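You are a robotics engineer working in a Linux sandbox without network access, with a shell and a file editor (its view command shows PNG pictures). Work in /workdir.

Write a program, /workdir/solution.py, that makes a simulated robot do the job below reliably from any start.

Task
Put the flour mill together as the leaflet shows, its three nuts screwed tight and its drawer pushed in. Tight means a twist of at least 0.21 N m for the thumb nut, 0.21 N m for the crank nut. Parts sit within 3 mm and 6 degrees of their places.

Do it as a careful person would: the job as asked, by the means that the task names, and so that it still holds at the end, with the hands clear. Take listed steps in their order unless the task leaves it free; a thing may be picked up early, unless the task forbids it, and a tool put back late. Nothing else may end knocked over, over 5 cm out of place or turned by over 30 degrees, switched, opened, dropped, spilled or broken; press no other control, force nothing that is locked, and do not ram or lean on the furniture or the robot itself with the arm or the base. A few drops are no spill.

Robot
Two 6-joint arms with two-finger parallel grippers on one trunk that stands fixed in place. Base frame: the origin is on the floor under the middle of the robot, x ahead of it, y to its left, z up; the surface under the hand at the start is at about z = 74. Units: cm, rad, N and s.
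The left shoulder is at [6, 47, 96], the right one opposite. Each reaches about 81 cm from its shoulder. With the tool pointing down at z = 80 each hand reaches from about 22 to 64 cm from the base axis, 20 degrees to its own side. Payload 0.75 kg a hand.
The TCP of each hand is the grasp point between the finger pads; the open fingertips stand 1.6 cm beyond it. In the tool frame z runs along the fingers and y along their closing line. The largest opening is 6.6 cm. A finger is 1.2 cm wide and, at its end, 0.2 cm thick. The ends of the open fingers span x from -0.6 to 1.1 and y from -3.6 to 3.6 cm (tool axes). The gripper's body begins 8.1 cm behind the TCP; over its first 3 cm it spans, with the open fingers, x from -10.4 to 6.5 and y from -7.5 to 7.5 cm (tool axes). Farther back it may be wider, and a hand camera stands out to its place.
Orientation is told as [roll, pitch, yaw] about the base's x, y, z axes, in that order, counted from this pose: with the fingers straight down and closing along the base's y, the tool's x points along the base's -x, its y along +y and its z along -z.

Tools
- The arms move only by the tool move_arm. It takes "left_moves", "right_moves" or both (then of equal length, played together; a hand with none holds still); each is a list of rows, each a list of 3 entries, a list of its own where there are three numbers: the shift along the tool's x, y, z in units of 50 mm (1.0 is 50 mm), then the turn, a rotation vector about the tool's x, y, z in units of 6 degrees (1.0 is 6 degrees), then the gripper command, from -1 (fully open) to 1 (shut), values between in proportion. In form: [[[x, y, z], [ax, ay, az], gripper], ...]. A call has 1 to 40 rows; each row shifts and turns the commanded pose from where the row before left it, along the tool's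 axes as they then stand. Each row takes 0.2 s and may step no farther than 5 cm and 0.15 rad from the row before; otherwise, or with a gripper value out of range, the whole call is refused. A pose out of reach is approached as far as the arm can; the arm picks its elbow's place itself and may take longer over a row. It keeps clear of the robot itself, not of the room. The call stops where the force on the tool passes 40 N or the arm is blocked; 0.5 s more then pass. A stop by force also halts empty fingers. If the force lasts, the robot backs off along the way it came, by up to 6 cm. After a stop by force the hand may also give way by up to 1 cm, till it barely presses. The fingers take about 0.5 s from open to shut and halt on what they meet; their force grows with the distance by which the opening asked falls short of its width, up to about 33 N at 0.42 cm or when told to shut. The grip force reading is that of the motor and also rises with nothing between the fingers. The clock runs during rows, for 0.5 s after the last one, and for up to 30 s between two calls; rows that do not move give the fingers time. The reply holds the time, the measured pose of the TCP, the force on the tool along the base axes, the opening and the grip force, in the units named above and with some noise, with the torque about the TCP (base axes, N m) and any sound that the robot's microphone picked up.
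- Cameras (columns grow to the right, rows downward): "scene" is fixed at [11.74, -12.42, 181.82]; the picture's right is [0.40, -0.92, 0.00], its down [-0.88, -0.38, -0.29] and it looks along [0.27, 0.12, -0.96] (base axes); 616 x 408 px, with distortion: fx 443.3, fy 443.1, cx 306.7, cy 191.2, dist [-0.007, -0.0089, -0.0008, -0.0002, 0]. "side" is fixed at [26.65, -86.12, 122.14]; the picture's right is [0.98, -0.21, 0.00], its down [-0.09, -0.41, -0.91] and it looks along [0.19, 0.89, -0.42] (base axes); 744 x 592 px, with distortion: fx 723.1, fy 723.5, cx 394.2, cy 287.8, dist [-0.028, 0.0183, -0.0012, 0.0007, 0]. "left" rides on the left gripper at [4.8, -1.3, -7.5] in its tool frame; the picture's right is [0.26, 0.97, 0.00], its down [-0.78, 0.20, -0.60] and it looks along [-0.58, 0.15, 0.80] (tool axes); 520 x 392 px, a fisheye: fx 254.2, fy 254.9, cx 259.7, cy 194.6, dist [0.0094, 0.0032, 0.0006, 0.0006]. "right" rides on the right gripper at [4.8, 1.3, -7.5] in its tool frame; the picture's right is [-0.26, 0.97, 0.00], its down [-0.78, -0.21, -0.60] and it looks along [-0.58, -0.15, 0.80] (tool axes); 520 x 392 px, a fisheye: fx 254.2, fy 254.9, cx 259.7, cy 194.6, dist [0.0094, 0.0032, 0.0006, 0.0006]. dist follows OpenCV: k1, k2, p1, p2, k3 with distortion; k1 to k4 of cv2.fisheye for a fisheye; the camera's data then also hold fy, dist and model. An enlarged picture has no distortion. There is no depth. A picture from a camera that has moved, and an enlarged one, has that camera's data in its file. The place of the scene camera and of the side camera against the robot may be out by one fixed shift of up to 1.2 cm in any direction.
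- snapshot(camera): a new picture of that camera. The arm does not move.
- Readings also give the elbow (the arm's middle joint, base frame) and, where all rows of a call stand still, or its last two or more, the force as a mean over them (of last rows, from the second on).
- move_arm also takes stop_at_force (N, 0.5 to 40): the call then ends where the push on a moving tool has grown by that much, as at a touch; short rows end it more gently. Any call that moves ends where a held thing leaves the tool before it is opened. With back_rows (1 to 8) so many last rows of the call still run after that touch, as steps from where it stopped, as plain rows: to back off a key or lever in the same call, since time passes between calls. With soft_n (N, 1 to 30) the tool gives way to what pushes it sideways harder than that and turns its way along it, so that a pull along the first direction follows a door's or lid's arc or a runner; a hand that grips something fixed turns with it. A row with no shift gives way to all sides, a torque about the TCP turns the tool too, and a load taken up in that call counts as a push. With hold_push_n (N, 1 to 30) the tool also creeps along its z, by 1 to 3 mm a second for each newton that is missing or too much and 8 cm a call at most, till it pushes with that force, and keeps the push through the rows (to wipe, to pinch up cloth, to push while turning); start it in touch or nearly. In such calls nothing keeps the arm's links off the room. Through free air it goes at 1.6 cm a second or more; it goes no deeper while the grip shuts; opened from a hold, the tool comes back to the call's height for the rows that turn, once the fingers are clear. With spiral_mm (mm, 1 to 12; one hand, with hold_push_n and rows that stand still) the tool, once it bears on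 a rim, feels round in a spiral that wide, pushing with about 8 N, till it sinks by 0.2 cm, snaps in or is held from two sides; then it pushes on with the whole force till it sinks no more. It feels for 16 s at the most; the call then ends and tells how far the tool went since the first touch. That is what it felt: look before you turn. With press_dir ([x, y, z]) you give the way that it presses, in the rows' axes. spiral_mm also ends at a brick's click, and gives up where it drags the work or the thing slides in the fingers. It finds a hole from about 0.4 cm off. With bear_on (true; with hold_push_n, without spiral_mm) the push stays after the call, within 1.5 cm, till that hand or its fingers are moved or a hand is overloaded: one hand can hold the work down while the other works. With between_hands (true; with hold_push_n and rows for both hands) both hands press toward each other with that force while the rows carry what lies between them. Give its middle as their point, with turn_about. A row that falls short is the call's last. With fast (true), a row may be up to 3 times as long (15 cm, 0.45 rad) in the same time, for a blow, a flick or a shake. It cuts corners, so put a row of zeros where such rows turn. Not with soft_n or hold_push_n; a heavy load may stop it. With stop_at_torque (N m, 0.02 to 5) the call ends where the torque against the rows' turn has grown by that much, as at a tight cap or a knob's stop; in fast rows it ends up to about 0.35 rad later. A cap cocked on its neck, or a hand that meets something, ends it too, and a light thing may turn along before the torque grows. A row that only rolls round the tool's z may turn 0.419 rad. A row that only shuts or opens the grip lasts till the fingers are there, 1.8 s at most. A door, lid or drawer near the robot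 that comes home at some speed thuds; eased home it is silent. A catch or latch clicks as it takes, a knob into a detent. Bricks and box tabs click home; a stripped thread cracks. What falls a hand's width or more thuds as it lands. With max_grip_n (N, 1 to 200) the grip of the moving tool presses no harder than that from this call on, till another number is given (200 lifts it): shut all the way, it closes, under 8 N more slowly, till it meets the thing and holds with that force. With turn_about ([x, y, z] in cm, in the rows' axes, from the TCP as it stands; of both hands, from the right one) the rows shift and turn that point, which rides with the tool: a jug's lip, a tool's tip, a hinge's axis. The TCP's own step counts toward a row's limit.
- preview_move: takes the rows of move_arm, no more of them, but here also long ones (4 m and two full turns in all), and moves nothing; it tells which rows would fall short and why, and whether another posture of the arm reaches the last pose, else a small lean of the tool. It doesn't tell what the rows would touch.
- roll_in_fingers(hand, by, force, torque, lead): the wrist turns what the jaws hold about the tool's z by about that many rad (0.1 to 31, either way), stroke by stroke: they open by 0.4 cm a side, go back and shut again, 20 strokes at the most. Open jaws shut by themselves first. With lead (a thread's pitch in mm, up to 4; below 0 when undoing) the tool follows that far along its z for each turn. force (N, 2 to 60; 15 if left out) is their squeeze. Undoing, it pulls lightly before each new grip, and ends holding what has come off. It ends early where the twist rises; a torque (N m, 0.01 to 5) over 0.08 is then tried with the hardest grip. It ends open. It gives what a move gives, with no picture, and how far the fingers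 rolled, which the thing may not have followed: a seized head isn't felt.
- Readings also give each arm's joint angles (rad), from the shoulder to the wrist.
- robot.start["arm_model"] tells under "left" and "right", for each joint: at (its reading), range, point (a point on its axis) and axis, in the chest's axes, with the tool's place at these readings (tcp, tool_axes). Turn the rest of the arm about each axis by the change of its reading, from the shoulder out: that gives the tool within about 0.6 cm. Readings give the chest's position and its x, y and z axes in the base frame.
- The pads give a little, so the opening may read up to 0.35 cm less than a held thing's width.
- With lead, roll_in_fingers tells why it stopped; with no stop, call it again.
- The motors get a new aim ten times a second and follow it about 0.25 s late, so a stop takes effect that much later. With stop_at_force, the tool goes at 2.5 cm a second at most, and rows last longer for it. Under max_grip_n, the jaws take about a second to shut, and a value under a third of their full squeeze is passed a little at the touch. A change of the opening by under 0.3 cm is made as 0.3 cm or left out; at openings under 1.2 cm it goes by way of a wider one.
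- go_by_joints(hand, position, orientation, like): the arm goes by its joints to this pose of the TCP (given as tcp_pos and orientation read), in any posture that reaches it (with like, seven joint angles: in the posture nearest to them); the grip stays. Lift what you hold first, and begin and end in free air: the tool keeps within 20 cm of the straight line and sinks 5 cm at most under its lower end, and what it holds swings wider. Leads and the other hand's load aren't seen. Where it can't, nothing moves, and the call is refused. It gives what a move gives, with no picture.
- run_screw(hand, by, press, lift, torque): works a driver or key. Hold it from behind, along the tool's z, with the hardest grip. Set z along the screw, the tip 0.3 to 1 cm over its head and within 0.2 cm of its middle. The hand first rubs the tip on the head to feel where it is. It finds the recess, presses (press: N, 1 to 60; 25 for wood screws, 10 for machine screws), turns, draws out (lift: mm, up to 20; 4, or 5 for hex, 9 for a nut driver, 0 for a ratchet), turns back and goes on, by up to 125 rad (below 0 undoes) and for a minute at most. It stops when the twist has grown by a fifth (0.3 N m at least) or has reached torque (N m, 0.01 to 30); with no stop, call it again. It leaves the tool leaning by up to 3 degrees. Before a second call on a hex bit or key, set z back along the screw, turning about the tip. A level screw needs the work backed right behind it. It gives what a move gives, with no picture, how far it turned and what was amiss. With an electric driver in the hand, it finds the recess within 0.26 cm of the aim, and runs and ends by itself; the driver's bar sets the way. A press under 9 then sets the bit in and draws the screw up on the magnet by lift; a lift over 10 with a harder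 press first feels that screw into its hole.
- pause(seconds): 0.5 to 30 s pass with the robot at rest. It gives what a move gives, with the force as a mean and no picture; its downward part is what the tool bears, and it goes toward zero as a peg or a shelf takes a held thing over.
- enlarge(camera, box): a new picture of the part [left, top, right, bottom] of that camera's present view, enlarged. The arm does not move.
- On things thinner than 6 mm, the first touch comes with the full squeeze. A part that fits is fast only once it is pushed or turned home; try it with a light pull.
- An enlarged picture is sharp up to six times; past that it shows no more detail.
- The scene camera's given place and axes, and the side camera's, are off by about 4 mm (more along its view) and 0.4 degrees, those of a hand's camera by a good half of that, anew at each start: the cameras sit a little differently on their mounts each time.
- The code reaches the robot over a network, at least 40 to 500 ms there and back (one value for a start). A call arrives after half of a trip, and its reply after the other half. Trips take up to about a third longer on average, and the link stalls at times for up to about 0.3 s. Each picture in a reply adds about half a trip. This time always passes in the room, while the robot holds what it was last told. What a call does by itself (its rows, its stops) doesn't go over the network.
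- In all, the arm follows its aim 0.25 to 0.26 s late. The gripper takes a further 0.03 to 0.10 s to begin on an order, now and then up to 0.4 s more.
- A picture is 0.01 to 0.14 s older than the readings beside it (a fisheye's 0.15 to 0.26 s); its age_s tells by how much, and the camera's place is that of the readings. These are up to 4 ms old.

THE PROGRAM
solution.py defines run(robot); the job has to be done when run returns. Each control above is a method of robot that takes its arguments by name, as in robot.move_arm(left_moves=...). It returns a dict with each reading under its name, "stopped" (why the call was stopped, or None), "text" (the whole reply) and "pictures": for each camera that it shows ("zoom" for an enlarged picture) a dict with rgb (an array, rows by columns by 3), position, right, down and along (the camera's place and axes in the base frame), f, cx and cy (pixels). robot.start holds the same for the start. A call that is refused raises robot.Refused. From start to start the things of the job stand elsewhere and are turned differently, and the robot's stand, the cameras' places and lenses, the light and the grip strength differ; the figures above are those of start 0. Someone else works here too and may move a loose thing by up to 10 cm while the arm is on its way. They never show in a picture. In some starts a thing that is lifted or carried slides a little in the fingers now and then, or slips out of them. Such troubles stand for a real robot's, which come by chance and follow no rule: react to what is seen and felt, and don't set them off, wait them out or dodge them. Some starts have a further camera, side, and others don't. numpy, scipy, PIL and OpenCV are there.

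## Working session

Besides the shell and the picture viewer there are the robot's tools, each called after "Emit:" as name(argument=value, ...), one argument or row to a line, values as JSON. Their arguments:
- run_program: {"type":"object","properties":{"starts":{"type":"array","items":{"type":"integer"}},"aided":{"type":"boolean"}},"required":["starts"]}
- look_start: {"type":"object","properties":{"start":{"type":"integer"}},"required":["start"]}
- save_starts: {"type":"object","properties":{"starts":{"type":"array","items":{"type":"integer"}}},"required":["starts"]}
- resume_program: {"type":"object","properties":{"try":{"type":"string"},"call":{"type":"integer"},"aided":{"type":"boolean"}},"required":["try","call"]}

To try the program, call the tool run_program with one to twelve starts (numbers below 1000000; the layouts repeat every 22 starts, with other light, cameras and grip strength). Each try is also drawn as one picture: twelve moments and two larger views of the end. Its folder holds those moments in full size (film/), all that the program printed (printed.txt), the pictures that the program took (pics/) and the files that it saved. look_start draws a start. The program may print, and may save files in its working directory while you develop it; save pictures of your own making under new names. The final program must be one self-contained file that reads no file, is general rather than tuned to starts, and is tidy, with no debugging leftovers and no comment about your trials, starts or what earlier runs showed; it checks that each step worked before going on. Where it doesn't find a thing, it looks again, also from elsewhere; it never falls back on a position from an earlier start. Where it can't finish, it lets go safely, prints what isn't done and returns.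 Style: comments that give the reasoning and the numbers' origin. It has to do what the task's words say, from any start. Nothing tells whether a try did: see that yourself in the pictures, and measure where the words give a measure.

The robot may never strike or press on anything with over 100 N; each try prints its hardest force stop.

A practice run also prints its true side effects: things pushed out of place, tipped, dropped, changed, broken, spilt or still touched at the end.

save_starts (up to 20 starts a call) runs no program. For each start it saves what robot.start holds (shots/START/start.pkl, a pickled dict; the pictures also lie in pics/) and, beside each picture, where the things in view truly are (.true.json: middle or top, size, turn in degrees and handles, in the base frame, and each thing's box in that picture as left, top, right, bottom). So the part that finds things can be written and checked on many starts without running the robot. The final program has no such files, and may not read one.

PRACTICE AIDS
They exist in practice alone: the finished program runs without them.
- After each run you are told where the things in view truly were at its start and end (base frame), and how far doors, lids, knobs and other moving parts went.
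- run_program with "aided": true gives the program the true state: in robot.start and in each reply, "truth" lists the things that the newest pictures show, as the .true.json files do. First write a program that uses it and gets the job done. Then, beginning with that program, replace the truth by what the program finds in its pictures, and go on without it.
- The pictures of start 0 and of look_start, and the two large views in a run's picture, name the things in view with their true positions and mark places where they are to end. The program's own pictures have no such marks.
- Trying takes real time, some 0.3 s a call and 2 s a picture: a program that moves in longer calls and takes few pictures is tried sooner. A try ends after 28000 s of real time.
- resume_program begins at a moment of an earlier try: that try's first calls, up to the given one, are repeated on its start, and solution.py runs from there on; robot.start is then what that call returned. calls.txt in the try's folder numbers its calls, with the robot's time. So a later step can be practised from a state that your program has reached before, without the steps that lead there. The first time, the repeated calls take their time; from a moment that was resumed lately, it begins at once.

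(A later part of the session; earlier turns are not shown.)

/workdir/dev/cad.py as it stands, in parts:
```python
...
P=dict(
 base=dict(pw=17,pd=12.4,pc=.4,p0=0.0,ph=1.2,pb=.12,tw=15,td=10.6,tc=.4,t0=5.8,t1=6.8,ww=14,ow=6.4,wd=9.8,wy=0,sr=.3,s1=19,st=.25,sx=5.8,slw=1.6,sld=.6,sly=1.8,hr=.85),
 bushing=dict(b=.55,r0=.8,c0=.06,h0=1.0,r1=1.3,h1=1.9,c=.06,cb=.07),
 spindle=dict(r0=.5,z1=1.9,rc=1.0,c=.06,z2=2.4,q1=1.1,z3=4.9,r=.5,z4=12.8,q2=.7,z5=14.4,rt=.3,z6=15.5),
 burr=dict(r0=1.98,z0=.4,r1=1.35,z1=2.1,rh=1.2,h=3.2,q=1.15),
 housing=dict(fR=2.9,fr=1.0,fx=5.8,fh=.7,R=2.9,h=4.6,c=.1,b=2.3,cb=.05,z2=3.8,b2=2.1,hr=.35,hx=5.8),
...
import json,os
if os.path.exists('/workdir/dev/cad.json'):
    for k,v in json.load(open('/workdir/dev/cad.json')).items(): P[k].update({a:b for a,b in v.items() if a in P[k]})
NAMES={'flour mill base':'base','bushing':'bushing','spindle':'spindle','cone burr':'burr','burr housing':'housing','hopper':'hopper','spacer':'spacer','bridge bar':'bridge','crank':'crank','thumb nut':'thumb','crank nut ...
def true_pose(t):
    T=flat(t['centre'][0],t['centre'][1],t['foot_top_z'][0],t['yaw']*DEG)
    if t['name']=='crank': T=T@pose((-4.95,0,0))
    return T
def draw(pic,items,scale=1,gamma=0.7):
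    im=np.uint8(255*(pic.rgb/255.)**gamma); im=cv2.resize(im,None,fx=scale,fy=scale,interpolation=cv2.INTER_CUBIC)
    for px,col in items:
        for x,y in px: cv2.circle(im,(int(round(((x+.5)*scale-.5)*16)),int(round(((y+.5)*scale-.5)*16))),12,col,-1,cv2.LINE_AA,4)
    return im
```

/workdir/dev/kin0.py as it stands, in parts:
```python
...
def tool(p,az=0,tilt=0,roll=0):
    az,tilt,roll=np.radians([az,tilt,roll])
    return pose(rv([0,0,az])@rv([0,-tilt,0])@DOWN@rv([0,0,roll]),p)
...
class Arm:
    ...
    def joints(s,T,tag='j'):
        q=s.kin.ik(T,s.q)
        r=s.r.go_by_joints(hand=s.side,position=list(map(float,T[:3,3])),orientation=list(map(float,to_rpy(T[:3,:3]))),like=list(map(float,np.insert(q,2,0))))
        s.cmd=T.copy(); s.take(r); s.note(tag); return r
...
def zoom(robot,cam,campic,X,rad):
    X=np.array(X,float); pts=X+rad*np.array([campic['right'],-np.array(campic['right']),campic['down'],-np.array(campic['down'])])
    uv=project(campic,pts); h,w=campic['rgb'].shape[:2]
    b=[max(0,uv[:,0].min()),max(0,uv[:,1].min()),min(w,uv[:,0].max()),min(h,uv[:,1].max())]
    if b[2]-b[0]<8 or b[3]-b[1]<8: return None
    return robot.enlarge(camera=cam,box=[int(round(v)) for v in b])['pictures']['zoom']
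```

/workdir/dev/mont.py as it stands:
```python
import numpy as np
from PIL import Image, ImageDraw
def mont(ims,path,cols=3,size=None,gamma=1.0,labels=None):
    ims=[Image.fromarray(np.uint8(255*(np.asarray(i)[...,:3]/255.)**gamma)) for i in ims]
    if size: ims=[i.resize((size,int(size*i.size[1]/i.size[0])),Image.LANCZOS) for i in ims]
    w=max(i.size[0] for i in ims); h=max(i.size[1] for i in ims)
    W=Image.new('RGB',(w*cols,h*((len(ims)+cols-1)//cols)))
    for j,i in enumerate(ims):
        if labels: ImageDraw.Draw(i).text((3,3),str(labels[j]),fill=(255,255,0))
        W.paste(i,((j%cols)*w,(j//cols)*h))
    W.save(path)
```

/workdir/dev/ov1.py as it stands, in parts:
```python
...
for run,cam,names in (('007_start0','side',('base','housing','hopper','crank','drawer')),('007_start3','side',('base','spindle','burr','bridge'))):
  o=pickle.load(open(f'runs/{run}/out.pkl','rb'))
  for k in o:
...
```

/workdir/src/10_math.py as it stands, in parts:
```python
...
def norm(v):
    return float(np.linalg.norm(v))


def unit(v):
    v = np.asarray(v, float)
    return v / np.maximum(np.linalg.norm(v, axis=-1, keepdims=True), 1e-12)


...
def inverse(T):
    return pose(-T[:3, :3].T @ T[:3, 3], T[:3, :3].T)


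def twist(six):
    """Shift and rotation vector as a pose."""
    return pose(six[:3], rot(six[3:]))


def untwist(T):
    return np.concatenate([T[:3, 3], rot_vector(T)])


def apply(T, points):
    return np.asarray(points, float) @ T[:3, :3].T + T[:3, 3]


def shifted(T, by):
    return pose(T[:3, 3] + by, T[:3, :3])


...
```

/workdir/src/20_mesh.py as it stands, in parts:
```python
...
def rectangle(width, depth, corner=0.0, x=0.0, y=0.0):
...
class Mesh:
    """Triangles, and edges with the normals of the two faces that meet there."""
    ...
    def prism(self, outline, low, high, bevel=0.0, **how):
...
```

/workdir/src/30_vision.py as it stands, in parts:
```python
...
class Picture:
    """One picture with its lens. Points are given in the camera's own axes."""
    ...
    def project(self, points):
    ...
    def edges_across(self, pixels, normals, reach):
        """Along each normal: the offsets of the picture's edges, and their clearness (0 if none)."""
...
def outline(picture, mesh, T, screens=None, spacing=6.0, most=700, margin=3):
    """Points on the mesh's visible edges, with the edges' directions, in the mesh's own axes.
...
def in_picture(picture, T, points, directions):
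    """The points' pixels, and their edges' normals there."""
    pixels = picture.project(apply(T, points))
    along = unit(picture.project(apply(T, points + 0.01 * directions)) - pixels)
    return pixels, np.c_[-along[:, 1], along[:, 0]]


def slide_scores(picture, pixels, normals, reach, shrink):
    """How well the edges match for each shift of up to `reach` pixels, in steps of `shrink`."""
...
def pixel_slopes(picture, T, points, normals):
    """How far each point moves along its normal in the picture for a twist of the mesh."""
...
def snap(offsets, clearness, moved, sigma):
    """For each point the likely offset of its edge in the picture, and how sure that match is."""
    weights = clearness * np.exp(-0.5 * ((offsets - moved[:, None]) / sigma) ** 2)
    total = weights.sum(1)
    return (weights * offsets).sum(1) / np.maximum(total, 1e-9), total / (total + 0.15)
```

```bash
cd /workdir; cat > dev/fitcad.py <<'EOF'
import sys; sys.path.insert(0,'/workdir/dev')
from cad import *; from mont import *; import pickle,time
np.set_printoptions(precision=3,suppress=True,linewidth=200)
FIX=dict(base=dict(pw=17,pd=12.4,s1=19),bushing=dict(r1=1.3,h1=1.9),spindle=dict(z6=15.5,rc=1.0),burr=dict(h=3.2),housing=dict(h=4.6,R=2.9),hopper=dict(R=4.4,h=5.3),spacer=dict(r=.8,h=8.8),bridge=dict(l=13.8,w=3.0,h=1.0),crank=dict(H=5.8,k2=1.3),thumb=dict(h1=1.5),cnut=dict(h=2.7),drawer=dict(W=6.8,H=4.4,y1=6.05))
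def locate(m,pts):
    a,b=m.edges[:,0],m.edges[:,1]; d=b-a
    t=np.clip(((pts[:,None]-a)*d).sum(2)/(d*d).sum(1),0,1); dist=np.linalg.norm(a+t[...,None]*d-pts[:,None],axis=2); k=dist.argmin(1)
    return k,t[np.arange(len(pts)),k]
def fit(n,views,iters=(12,9,7,5,4,3,2,2,1.5,1.5,1.2,1.2),fix=None,make=None,p=None,show=True,sd0=0.3):
    p=p or P[n]; keys=list(p); make=make or globals()[n]; p0=dict(p); fix=FIX.get(n,{}) if fix is None else fix
    for it,sg in enumerate(iters):
        m=make(p); N=len(keys)+6*len(views); H=np.zeros((N,N)); g=np.zeros(N)
        dm=[]
        for k in keys:
            q=dict(p); q[k]+=1e-3; e=make(q).edges
            dm.append((e-m.edges)[:,:2]/1e-3 if e.shape==m.edges.shape else np.zeros_like(m.edges[:,:2]))
        dm=np.array(dm); sup=[]
        for vi,v in enumerate(views):
            pic,T=v['pic'],v['T']; pts,d=outline(pic,m,T,v.get('screens'),spacing=4)
            if len(pts)<10: sup.append(0); continue
            px,nr=in_picture(pic,T,pts,d)
            off,cl=pic.edges_across(px,nr,max(4,2.5*sg)); e,w=snap(off,cl,np.zeros(len(px)),sg)
            Jp=pixel_slopes(pic,T,pts,nr); k,t=locate(m,pts)
            dP=dm[:,k,0]*(1-t)[None,:,None]+dm[:,k,1]*t[None,:,None]
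            J=np.zeros((len(pts),N)); J[:,:len(keys)]=(dP*Jp[None,:,:3]).sum(2).T; o=len(keys)+6*vi; J[:,o:o+6]=Jp
            ww=w/(sg*sg*4); H+=J.T@(J*ww[:,None]); g+=J.T@(ww*e); sup.append(w.mean())
            dev=untwist(inverse(T)@v['T0']); s=np.array(v.get('sd',[.8,.8,.8,.012,.012,.015])); H[o:o+6,o:o+6]+=np.diag(1/s**2); g[o:o+6]+=dev/s**2
        for i,k in enumerate(keys):
            s=0.004 if k in fix else sd0*0.5; H[i,i]+=1/s**2; g[i]+=(fix.get(k,p0[k])-p[k])/s**2
        x=np.linalg.solve(H+1e-6*np.eye(N),g)
        for i,k in enumerate(keys): p[k]=float(p[k]+(x[i] if it>0 else 0))
        for vi,v in enumerate(views): v['T']=v['T']@twist(x[len(keys)+6*vi:][:6])
    sd=np.sqrt(np.diag(np.linalg.inv(H+1e-6*np.eye(N))))
    print(n,' '.join(f'{k}={p[k]:.3f}'+('?' if sd[i]>0.04 else '') for i,k in enumerate(keys))); print('   support',np.array(sup))
    m=make(p); ims=[]
    for v in views:
        pts,d=outline(v['pic'],m,v['T'],v.get('screens'),spacing=5); ims.append(draw(v['pic'],[(v['pic'].project(apply(v['T'],pts)),(0,255,0))]))
    return ims,sup
if __name__=='__main__':
  runs=[pickle.load(open(r+'/out.pkl','rb')) for r in sorted(glob.glob('runs/007_*')+glob.glob('runs/010_*'))]
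  for n in sys.argv[1:]:
    views=[]; m=globals()[n](P[n])
    for o in runs:
        for k in o:
            if k[0] not in('side','scene') or o[k] is None or NAMES.get(k[1])!=n: continue
            pic=Picture(o[k]); T0=inverse(pic.told)@true_pose(o['truth'][k[2]])
            scr=apply(T0,Mesh().prism(rectangle(8,8),-1,1.6).triangles) if n=='spindle' else None
            pts,d=outline(pic,m,T0,scr,spacing=4)
            if len(pts)<20: continue
            px,nr=in_picture(pic,T0,pts,d); sc,st=slide_scores(pic,px,nr,120,2); j,i=np.unravel_index(sc.argmax(),sc.shape)
            if sc.max()<0.17: continue
            sh=np.array([st[i],st[j],0])*T0[2,3]/pic.f
            views.append(dict(pic=pic,T0=shifted(T0,sh),T=shifted(T0,sh),screens=None if scr is None else scr+sh))
    ims,sup=fit(n,views,iters=(6,5,4,3,3,2,2,1.5,1.5,1.2,1.2) if n not in ('drawer','bridge') else (14,12,10,9,8,7,6,5,4,3,2,2,1.5,1.2))
    mont(ims[:12],f'/tmp/cad_{n}.png',4,500)
  json.dump(P,open('/workdir/dev/cad.json','w'))
EOF
sed -i 's/y0=-3.4,y1=6.05/y0=-3.0,y1=6.05/; s/ka=.6,k1=1.0,kb=.9,kc=1.95/ka=.7,k1=1.0,kb=1.1,kc=2.25/; s/W=6.8,T=.7/W=6.8,T=.8/' dev/cad.py
time python3 dev/fitcad.py base bushing spindle burr housing hopper spacer bridge crank thumb cnut drawer
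```

```text
base pw=17.000 pd=12.398 pc=0.313? p0=-0.202? ph=1.274? pb=0.328 tw=14.914 td=11.234 tc=0.459? t0=5.800? t1=6.794? ww=14.023 ow=6.048? wd=10.359 wy=-0.027 sr=0.215 s1=19.000 st=0.292? sx=5.714 slw=1.745? sld=0.609 sly=1.776 hr=0.795
   support [0.692 0.712 0.716 0.742 0.721 0.703 0.654 0.67  0.714 0.778 0.731 0.666]
bushing b=0.524 r0=0.801 c0=0.119 h0=1.150 r1=1.302 h1=1.900 c=-0.001 cb=0.004
   support [0.663 0.6   0.833 0.834 0.811 0.798 0.84  0.836 0.813 0.81  0.842 0.838 0.596 0.424 0.848 0.85  0.841 0.826 0.823 0.821 0.853 0.853 0.836 0.831]
spindle r0=0.521? z1=1.803? rc=0.997 c=0.020 z2=2.277? q1=1.069 z3=4.761 r=0.499 z4=12.571 q2=0.611 z5=14.374 rt=0.282 z6=15.500
   support [0.769 0.636 0.745 0.617 0.776 0.645 0.643 0.657 0.743 0.625 0.754 0.613]
burr r0=2.061 z0=0.527 r1=1.456 z1=1.978 rh=1.204 h=3.200 q=1.168
   support [0.685 0.621 0.732 0.648 0.747 0.655 0.748 0.699 0.736 0.632 0.728 0.672]
housing fR=2.722 fr=1.152 fx=5.657 fh=0.757 R=2.904 h=4.594 c=0.020 b=2.282 cb=0.026 z2=3.747 b2=2.229 hr=0.379 hx=5.641
   support [0.791 0.792 0.722 0.779 0.73  0.773 0.78  0.813 0.792 0.799 0.762]
hopper b=1.852 r0=2.097 z0=0.679 r1=2.682 z1=2.291 r2=4.396 z2=4.696 R=4.400 h=5.300 Ri=4.154 z3=4.814 z4=1.692
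   support [0.791 0.796 0.714 0.784 0.726 0.787 0.783 0.798 0.794 0.782 0.755]
spacer b=0.348 r=0.803 c=0.006 h=8.798 cb=0.001
   support [0.513 0.454 0.736 0.754 0.776 0.759 0.732 0.712 0.789 0.797 0.74  0.704 0.736 0.762 0.745 0.727 0.821 0.783 0.742 0.704 0.788 0.777 0.749 0.71 ]
bridge l=13.800 w=3.000 c=0.498 h=0.995 hx=5.610 hr=0.355 cr=0.830
   support [0.32  0.752 0.818 0.84  0.822 0.769 0.758 0.778 0.834 0.806 0.804 0.745]
crank r=1.081 h=1.793 q=0.716 L=9.545 w=1.319 a0=1.152 a1=1.686 e0=-0.018 er=0.875 e1=1.822 k0=0.651 k1=0.933 kz1=3.039? k2=1.298 kz2=4.025 kz3=5.145 k4=1.095? kz4=5.410? k5=0.652 H=5.801
   support [0.711 0.662 0.365 0.713 0.79  0.677 0.528 0.727 0.755 0.658 0.686 0.662]
thumb b=0.333 r0=0.767 h0=0.510 r1=1.411 c1=0.003 h1=1.493 c=0.084 cb=0.083
   support [0.732 0.732 0.568 0.545 0.733 0.738 0.622 0.695 0.725 0.715 0.57  0.635 0.636 0.673 0.542 0.732 0.773 0.511 0.527 0.757 0.752 0.615 0.596]
cnut r0=0.885 h0=1.376 r1=1.505 lobe=0.116 h1=2.411 k=0.927 h2=2.517 k2=0.350? h=2.700
   support [0.685 0.801 0.756 0.762 0.757 0.774 0.71  0.803 0.688 0.73  0.756 0.773]
drawer y0=-3.043 y1=6.050 w=5.805 t=0.473 z0=0.006 h=4.186 fl=0.487 W=6.798 T=0.769 H=4.397 kz=2.407 k0=0.483 ka=0.890 k1=0.987 kb=1.176 kc=2.215
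   support [0.709 0.697 0.629 0.746 0.632 0.774 0.69  0.753 0.653 0.659 0.757]
real	0m58.981s
user	1m38.262s
sys	0m1.393s
```

```bash
cd /workdir; cat > dev/meas.py <<'EOF'
import sys; sys.path.insert(0,'/workdir/dev')
from cad import *; from mont import *; import pickle
# rectified side views with a cm grid: the plane through the axis that faces the camera
def rect(pic,T,x0,x1,z0,z1,res):
    c=inverse(T)[:3,3]; a=unit([-c[1],c[0],0])
    u,v=np.meshgrid(np.arange(x0,x1,1/res),np.arange(z1,z0,-1/res))
    px=pic.project(apply(T,u[...,None]*a+v[...,None]*UP)).astype(np.float32)
    im=cv2.remap(np.uint8(255*(pic.rgb/255.)**.8),px,None,cv2.INTER_CUBIC)
    for z in np.arange(math.ceil(z0*2)/2,z1,.5):
        y=int((z1-z)*res); cv2.line(im,(0,y),(14,y),(0,255,0),1); cv2.putText(im,'%.1f'%z,(16,y+4),0,.4,(0,255,0))
    for x in np.arange(math.ceil(x0*2)/2,x1,.5):
        y=int((x-x0)*res); cv2.line(im,(y,0),(y,10),(0,255,0),1)
    return im
EOF
cat > solution.py <<'EOF'
import sys; sys.path.insert(0,'/workdir/dev')
from kin0 import *
def run(robot):
    log=[]; R=Arm(robot,'right',log); L=Arm(robot,'left',log); out={}
    R.joints(tool([25,-62,112],az=-40)); L.joints(tool([25,62,112],az=40))
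    truth=robot.snapshot(camera='scene')['truth']; out['truth']=truth
    P=robot.start['pictures']['side']
    for i,t in enumerate(truth):
        c=np.array(t['centre'])
        if t['name']=='spindle':
            for k,z in enumerate((78,83,87.5)): out['spindle',k]=zoom(robot,'side',P,[c[0],c[1],z],4.2)
        if 'base' in t['name']:
            for k,d in enumerate(([0,5.6,8],[0,-5.6,8],[0,0,-2.7],[-5,7,-7],[-5,0,-6])): out['base',k]=zoom(robot,'side',P,c+d,4.5)
    pickle.dump(out,open('out.pkl','wb'))
EOF
```

```text
(no output)
```

Emit:
run_program(
  starts=[3],
  aided=true,
)

```text
start 3: the program ran to its end; ended at 8 s after 11 calls; force stops 0; side effects: none; picture: runs/011_start3/film.png
truly, at the start (base frame, cm): flour mill base middle [46.1, 8.0, 83.5], turned -90.0 degrees; flour drawer middle [33.8, -29.2, 76.2], turned 43.0 degrees; bushing middle [45.1, 49.3, 76.9], turned -89.0 degrees; bushing middle [45.2, 43.3, 76.9], turned -89.0 degrees; spindle middle [52.5, 33.5, 82.1], turned -89.0 degrees; cone burr middle [44.9, 35.8, 77.6], turned -89.0 degrees; burr housing middle [30.2, -12.7, 76.3], turned 111.0 degrees; hopper middle [44.6, -12.4, 76.6], turned -64.0 degrees; spacer middle [52.6, 49.5, 80.4], turned -89.0 degrees; spacer middle [52.7, 43.5, 80.4], turned -89.0 degrees; bridge bar middle [37.7, 43.2, 77.2], turned -89.0 degrees; crank middle [49.1, -27.1, 76.9], turned 113.0 degrees; thumb nut middle [27.8, 7.3, 74.7], turned -85.0 degrees; thumb nut middle [34.7, 1.7, 74.7], turned 141.0 degrees; crank nut middle [38.5, 31.2, 77.3], turned 91.0 degrees; mill parts board middle [45.3, 40.3, 76.0], turned -89.0 degrees
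truly, at the end (base frame, cm): flour mill base middle [46.1, 8.0, 83.5], turned -90.0 degrees; flour drawer middle [33.8, -29.2, 76.2], turned 43.0 degrees; bushing middle [45.1, 49.3, 76.9], turned -89.0 degrees; bushing middle [45.2, 43.3, 76.9], turned -89.0 degrees; spindle middle [52.5, 33.5, 82.1], turned -89.0 degrees; cone burr middle [44.9, 35.8, 77.6], turned -89.0 degrees; burr housing middle [30.2, -12.7, 76.3], turned 111.0 degrees; hopper middle [44.6, -12.4, 76.6], turned -64.0 degrees; spacer middle [52.6, 49.5, 80.4], turned -89.0 degrees; spacer middle [52.7, 43.5, 80.4], turned -89.0 degrees; bridge bar middle [37.7, 43.2, 77.2], turned -89.0 degrees; crank middle [49.1, -27.1, 76.9], turned 113.0 degrees; thumb nut middle [27.8, 7.3, 74.7], turned -85.0 degrees; thumb nut middle [34.7, 1.7, 74.7], turned 141.0 degrees; crank nut middle [38.5, 31.2, 77.3], turned 91.0 degrees; pusher middle [36.1, -53.8, 79.6], turned -90.0 degrees
```

```bash
cd /workdir; python3 -c "
import sys; sys.path.insert(0,'dev')
from mont import *; import pickle
o=pickle.load(open('runs/011_start3/out.pkl','rb'))
ks=[k for k in o if k!='truth']
print([(k,o[k]['f']) for k in ks], o[ks[0]]['position'])
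mont([o[k]['rgb'] for k in ks if k not in (('spindle',1),('base',1))],'/tmp/a.png',3,None,0.75)
"
```

```text
[(('base', 0), 6104.0), (('base', 1), 6704.0), (('base', 2), 6506.6), (('base', 3), 6090.5), (('base', 4), 6498.9), (('spindle', 0), 5700.8), (('spindle', 1), 5648.4), (('spindle', 2), 5585.5)] [  6.62  95.73 108.72]
```

View /tmp/a.png

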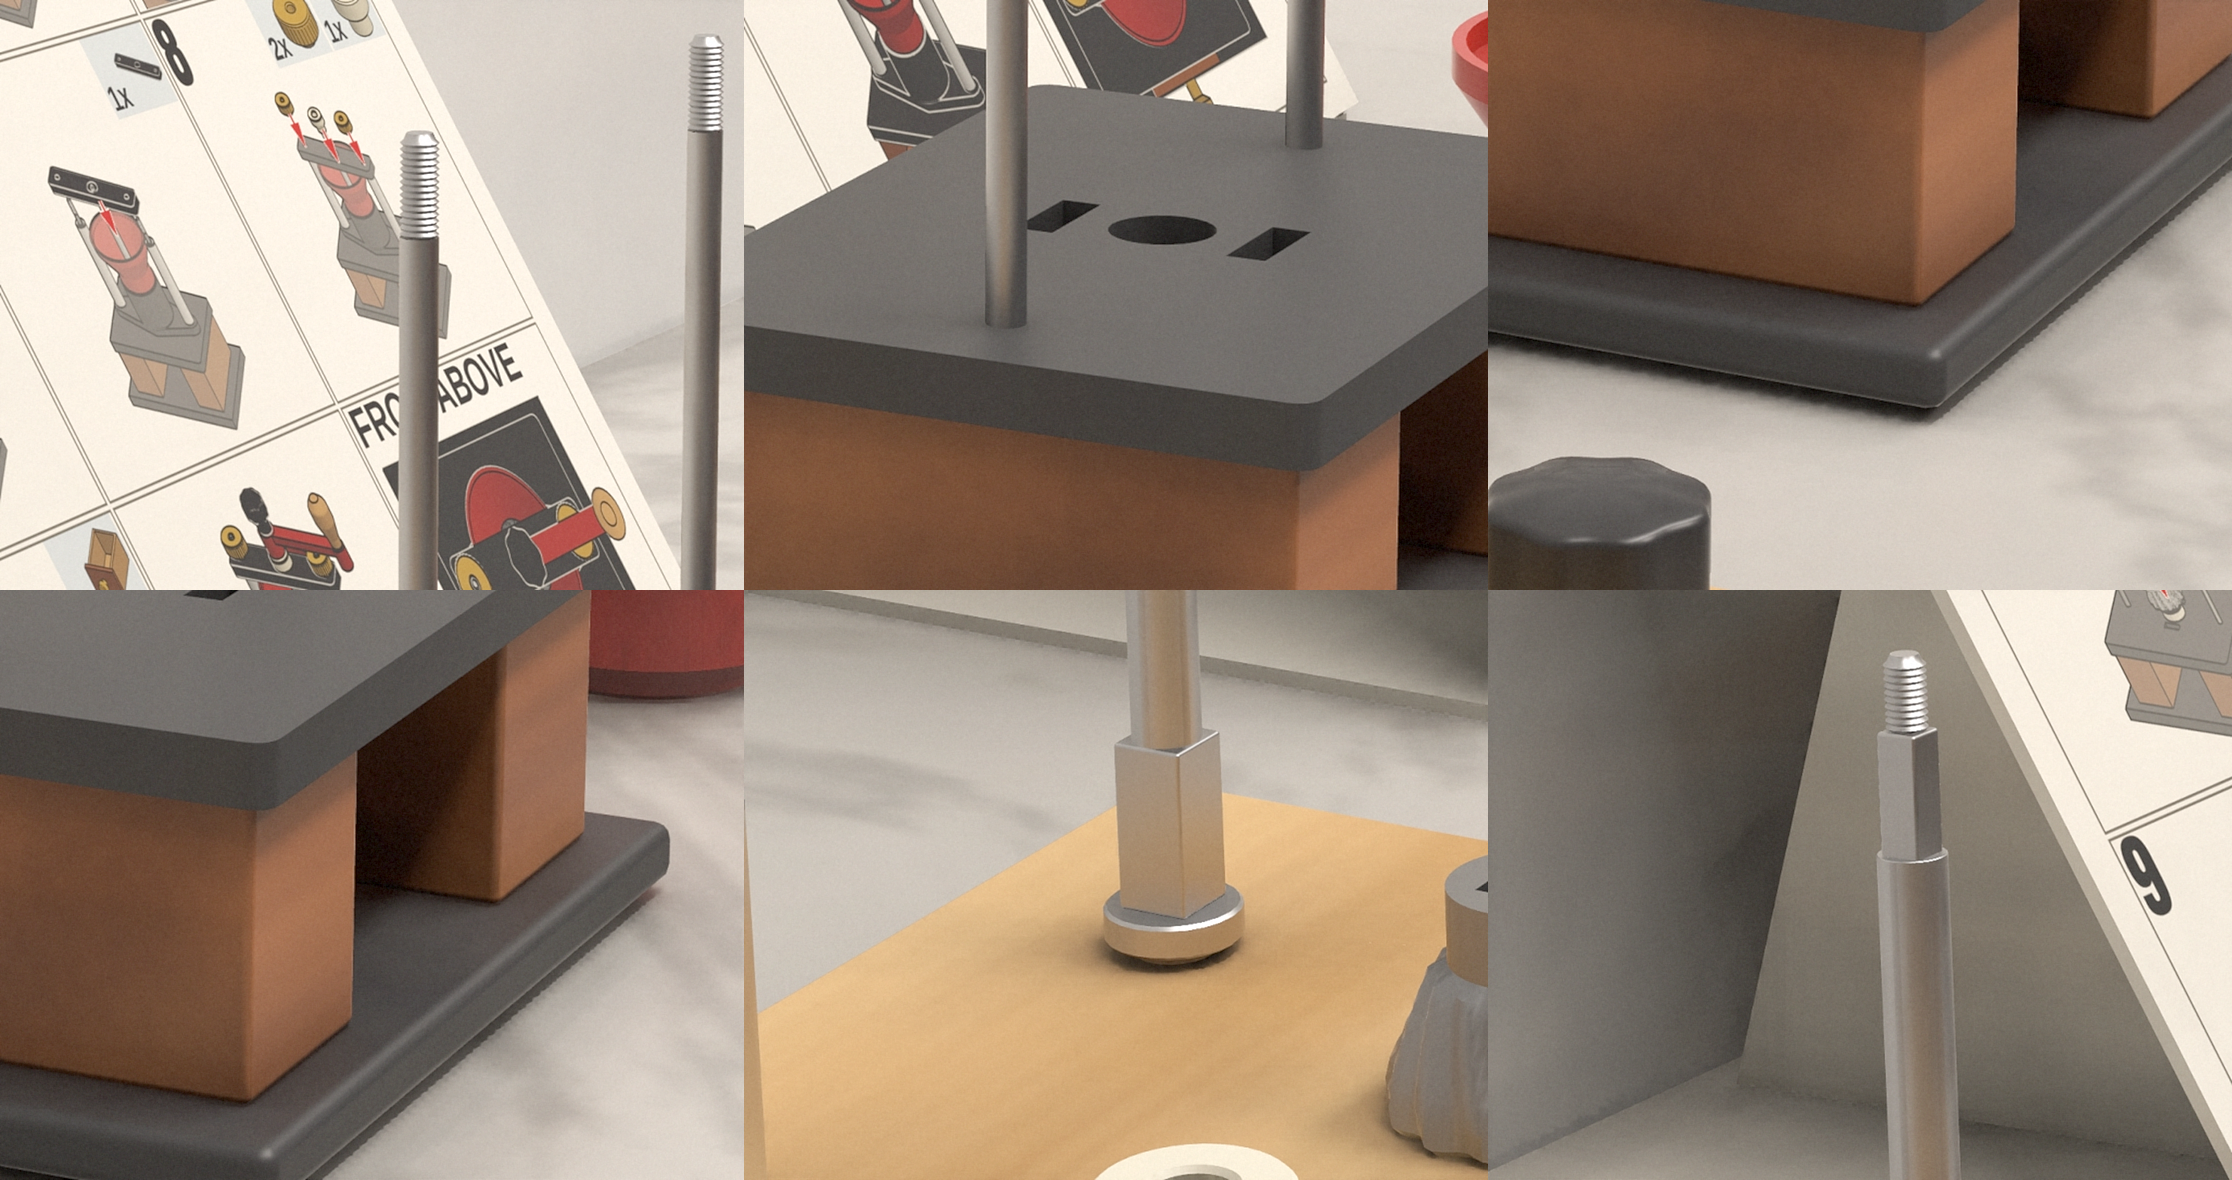

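```bash
cd /workdir && ls -la . src dev && cat src/10_math.py src/20_mesh.py
```

```text
.:
total 36
drwxr-xr-x  8 agent agent 4096 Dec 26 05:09 .
drwxr-xr-x 22 root  root  4096 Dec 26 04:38 ..
drwxr-xr-x  3 agent agent 4096 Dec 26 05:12 dev
drwxr-xr-x  2 agent agent 4096 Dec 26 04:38 pics
drwxr-xr-x 15 agent agent 4096 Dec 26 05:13 runs
drwxr-xr-x 42 agent agent 4096 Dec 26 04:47 shots
-rw-r--r--  1 agent agent  742 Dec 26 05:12 solution.py
drwxr-xr-x  2 agent agent 4096 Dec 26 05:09 src
drwxr-xr-x  3 agent agent 4096 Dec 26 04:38 start0

dev:
total 52
drwxr-xr-x 3 agent agent 4096 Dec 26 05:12 .
drwxr-xr-x 8 agent agent 4096 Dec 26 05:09 ..
drwxr-xr-x 2 agent agent 4096 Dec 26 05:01 __pycache__
-rw-r--r-- 1 agent agent  519 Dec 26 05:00 an1.py
-rw-r--r-- 1 agent agent 3737 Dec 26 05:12 cad.json
-rw-r--r-- 1 agent agent 6562 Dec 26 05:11 cad.py
-rw-r--r-- 1 agent agent 3946 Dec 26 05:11 fitcad.py
-rw-r--r-- 1 agent agent 4648 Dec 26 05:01 kin0.py
-rw-r--r-- 1 agent agent  779 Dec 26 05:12 meas.py
-rw-r--r-- 1 agent agent  592 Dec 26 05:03 mont.py
-rw-r--r-- 1 agent agent  859 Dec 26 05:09 ov1.py

src:
total 32
drwxr-xr-x 2 agent agent 4096 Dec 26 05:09 .
drwxr-xr-x 8 agent agent 4096 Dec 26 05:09 ..
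-rw-r--r-- 1 agent agent 2729 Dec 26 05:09 10_math.py
-rw-r--r-- 1 agent agent 4678 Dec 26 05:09 20_mesh.py
-rw-r--r-- 1 agent agent 9991 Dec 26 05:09 30_vision.py
import math

import cv2
import numpy as np
from scipy.spatial import ConvexHull

# ---------------------------------------------------------------------------
# Poses: 4 x 4 matrices, in cm and rad
# ---------------------------------------------------------------------------

DEG = math.pi / 180
UP = np.array([0.0, 0.0, 1.0])
FINGERS_DOWN = np.diag([-1.0, 1.0, -1.0])  # the tool's axes at roll = pitch = yaw = 0
TABLE = 74.0                               # the table top's height, from the task


def norm(v):
    return float(np.linalg.norm(v))


def unit(v):
    v = np.asarray(v, float)
    return v / np.maximum(np.linalg.norm(v, axis=-1, keepdims=True), 1e-12)


def wrap(angle, period=2 * math.pi):
    return (angle + period / 2) % period - period / 2


def rot(vector):
    return cv2.Rodrigues(np.asarray(vector, float))[0]


def rot_vector(R):
    sine = np.array([R[2, 1] - R[1, 2], R[0, 2] - R[2, 0], R[1, 0] - R[0, 1]]) / 2
    cosine = (R[0, 0] + R[1, 1] + R[2, 2] - 1) / 2
    if cosine < -0.9:
        return cv2.Rodrigues(np.ascontiguousarray(R[:3, :3]))[0].ravel()
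    size = norm(sine)
    return sine if size < 1e-9 else sine * (math.atan2(size, cosine) / size)


def pose(place=(0, 0, 0), R=None):
    T = np.eye(4)
    T[:3, 3] = place
    if R is not None:
        T[:3, :3] = R
    return T


def flat(x, y, z, yaw=0.0):
    """The pose of something that stands upright."""
    return pose((x, y, z), rot((0, 0, yaw)))


def inverse(T):
    return pose(-T[:3, :3].T @ T[:3, 3], T[:3, :3].T)


def twist(six):
    """Shift and rotation vector as a pose."""
    return pose(six[:3], rot(six[3:]))


def untwist(T):
    return np.concatenate([T[:3, 3], rot_vector(T)])


def apply(T, points):
    return np.asarray(points, float) @ T[:3, :3].T + T[:3, 3]


def shifted(T, by):
    return pose(T[:3, 3] + by, T[:3, :3])


def between(A, B, share):
    """The pose that lies this share of the straight way from A to B."""
    turn = rot_vector(A[:3, :3].T @ B[:3, :3])
    return pose(A[:3, 3] + share * (B[:3, 3] - A[:3, 3]), A[:3, :3] @ rot(share * turn))


def yaw_of(T):
    return math.atan2(T[1, 0] - T[0, 1], T[0, 0] + T[1, 1])


def lean_of(T):
    return math.acos(min(1.0, max(-1.0, T[2, 2])))


def tool_axes(heading, tilt, roll=0.0):
    """Fingers down, then swung out by `tilt` toward `heading`; they close level."""
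    return rot((0, 0, heading)) @ rot((0, -tilt, 0)) @ FINGERS_DOWN @ rot((0, 0, roll))


def from_rpy(rpy):
    return rot((0, 0, rpy[2])) @ rot((0, rpy[1], 0)) @ rot((rpy[0], 0, 0)) @ FINGERS_DOWN


def to_rpy(R):
    R = R[:3, :3] @ FINGERS_DOWN
    return [math.atan2(R[2, 1], R[2, 2]), -math.asin(min(1.0, max(-1.0, R[2, 0]))),
            math.atan2(R[1, 0], R[0, 0])]


# ---------------------------------------------------------------------------
# Meshes: what a thing hides, and which of its edges a camera can see
# ---------------------------------------------------------------------------

def circle(radius, x=0.0, y=0.0, n=32):
    """A polygon with the circle's mean radius, so that its outline has no bias."""
    a = np.arange(n) * 2 * math.pi / n
    radius = radius * (1 + math.pi ** 2 / (3 * n * n))
    return np.c_[x + radius * np.cos(a), y + radius * np.sin(a)]


def rectangle(width, depth, corner=0.0, x=0.0, y=0.0):
    points = []
    for k, (sx, sy) in enumerate(((1, 1), (-1, 1), (-1, -1), (1, -1))):
        for a in (k + np.linspace(0, 1, 5 if corner else 1)) * math.pi / 2:
            points.append((x + sx * (width / 2 - corner) + corner * math.cos(a),
                           y + sy * (depth / 2 - corner) + corner * math.sin(a)))
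    return np.array(points)


def at_height(outline, z):
    return np.c_[outline, np.full(len(outline), float(z))]


class Mesh:
    """Triangles, and edges with the normals of the two faces that meet there."""

    def __init__(self):
        self.triangles = np.zeros((0, 3, 3))
        self.edges = np.zeros((0, 4, 3))   # start, end, normal, normal
        self.crease = np.zeros(0, bool)    # shows also where it is not part of the outline

    def _add_edges(self, a, b, n0, n1, crease):
        keep = np.linalg.norm(a - b, axis=-1) > 1e-6
        self.edges = np.concatenate([self.edges, np.stack([a, b, n0, n1], -2)[keep]])
        self.crease = np.concatenate([self.crease, np.broadcast_to(crease, keep.shape)[keep]])

    def loft(self, rings, place=None, creases=True, edges=True):
        """A skin over counter-clockwise rings, listed from the underside up and over the top."""
        P = np.array(rings, float)
        if place is not None:
            P = apply(place, P)
        Q = np.roll(P, -1, 1)
        normal = unit(np.cross(Q[1:] - P[:-1], P[1:] - Q[:-1]))
        new = np.concatenate([np.stack([P[:-1], Q[:-1], Q[1:]], 2).reshape(-1, 3, 3),
                              np.stack([P[:-1], Q[1:], P[1:]], 2).reshape(-1, 3, 3)])
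        area = np.linalg.norm(np.cross(new[:, 1] - new[:, 0], new[:, 2] - new[:, 0]), axis=1)
        self.triangles = np.concatenate([self.triangles, new[area > 1e-8]])
        if edges:
            for a, b, n0, n1 in ((P[1:-1], Q[1:-1], normal[:-1], normal[1:]),
                                 (P[:-1], P[1:], np.roll(normal, 1, 1), normal)):
                sharp = (n0 * n1).sum(-1) < math.cos(32 * DEG)
                self._add_edges(a, b, n0, n1, sharp & creases)
        return self

    def lathe(self, profile, x=0.0, y=0.0, n=32, **how):
        """A turned part from its (radius, height) profile."""
        return self.loft([at_height(circle(r, x, y, n), z) for r, z in profile], **how)

    def prism(self, outline, low, high, bevel=0.0, **how):
        middle = outline.mean(0) + 0 * outline
        levels = [(outline, low), (outline, high)]
        if bevel:
            along = unit(np.roll(outline, -1, 0) - np.roll(outline, 1, 0))
            inner = outline - bevel * np.c_[along[:, 1], -along[:, 0]]
            levels = [(inner, low), (outline, low + bevel), (outline, high - bevel), (inner, high)]
        return self.loft([at_height(*level) for level in [(middle, low)] + levels + [(middle, high)]], **how)

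    def mark(self, outline, z, facing=1):
        """The rim of a hole in a level face."""
        a = at_height(outline, z)
        normal = np.tile(facing * UP, (len(a), 1))
        self._add_edges(a, np.roll(a, -1, 0), normal, normal, True)
        return self

    def hull(self, points):
        """A convex lump that only hides things."""
        points = np.asarray(points, float)
        shell = ConvexHull(points)
        new = points[shell.simplices]
        inward = (np.cross(new[:, 1] - new[:, 0], new[:, 2] - new[:, 0]) * shell.equations[:, :3]).sum(1) < 0
        new[inward] = new[inward][:, ::-1]
        self.triangles = np.concatenate([self.triangles, new])
        return self

    def cloud(self, spacing=0.6):
        """Points all over the surface, about this far apart."""
        points = []
        for a, b, c in self.triangles:
            n, m = (int(norm(side) / spacing * 1.5) + 2 for side in (b - a, c - a))
            u, v = (g.ravel() for g in np.meshgrid(np.linspace(0, 1, n), np.linspace(0, 1, m)))
            inside = u + v <= 1.001
            points.append(a + np.outer(u[inside], b - a) + np.outer(v[inside], c - a))
        points = np.concatenate(points)
        return points[np.unique(np.round(points / spacing), axis=0, return_index=True)[1]]
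```

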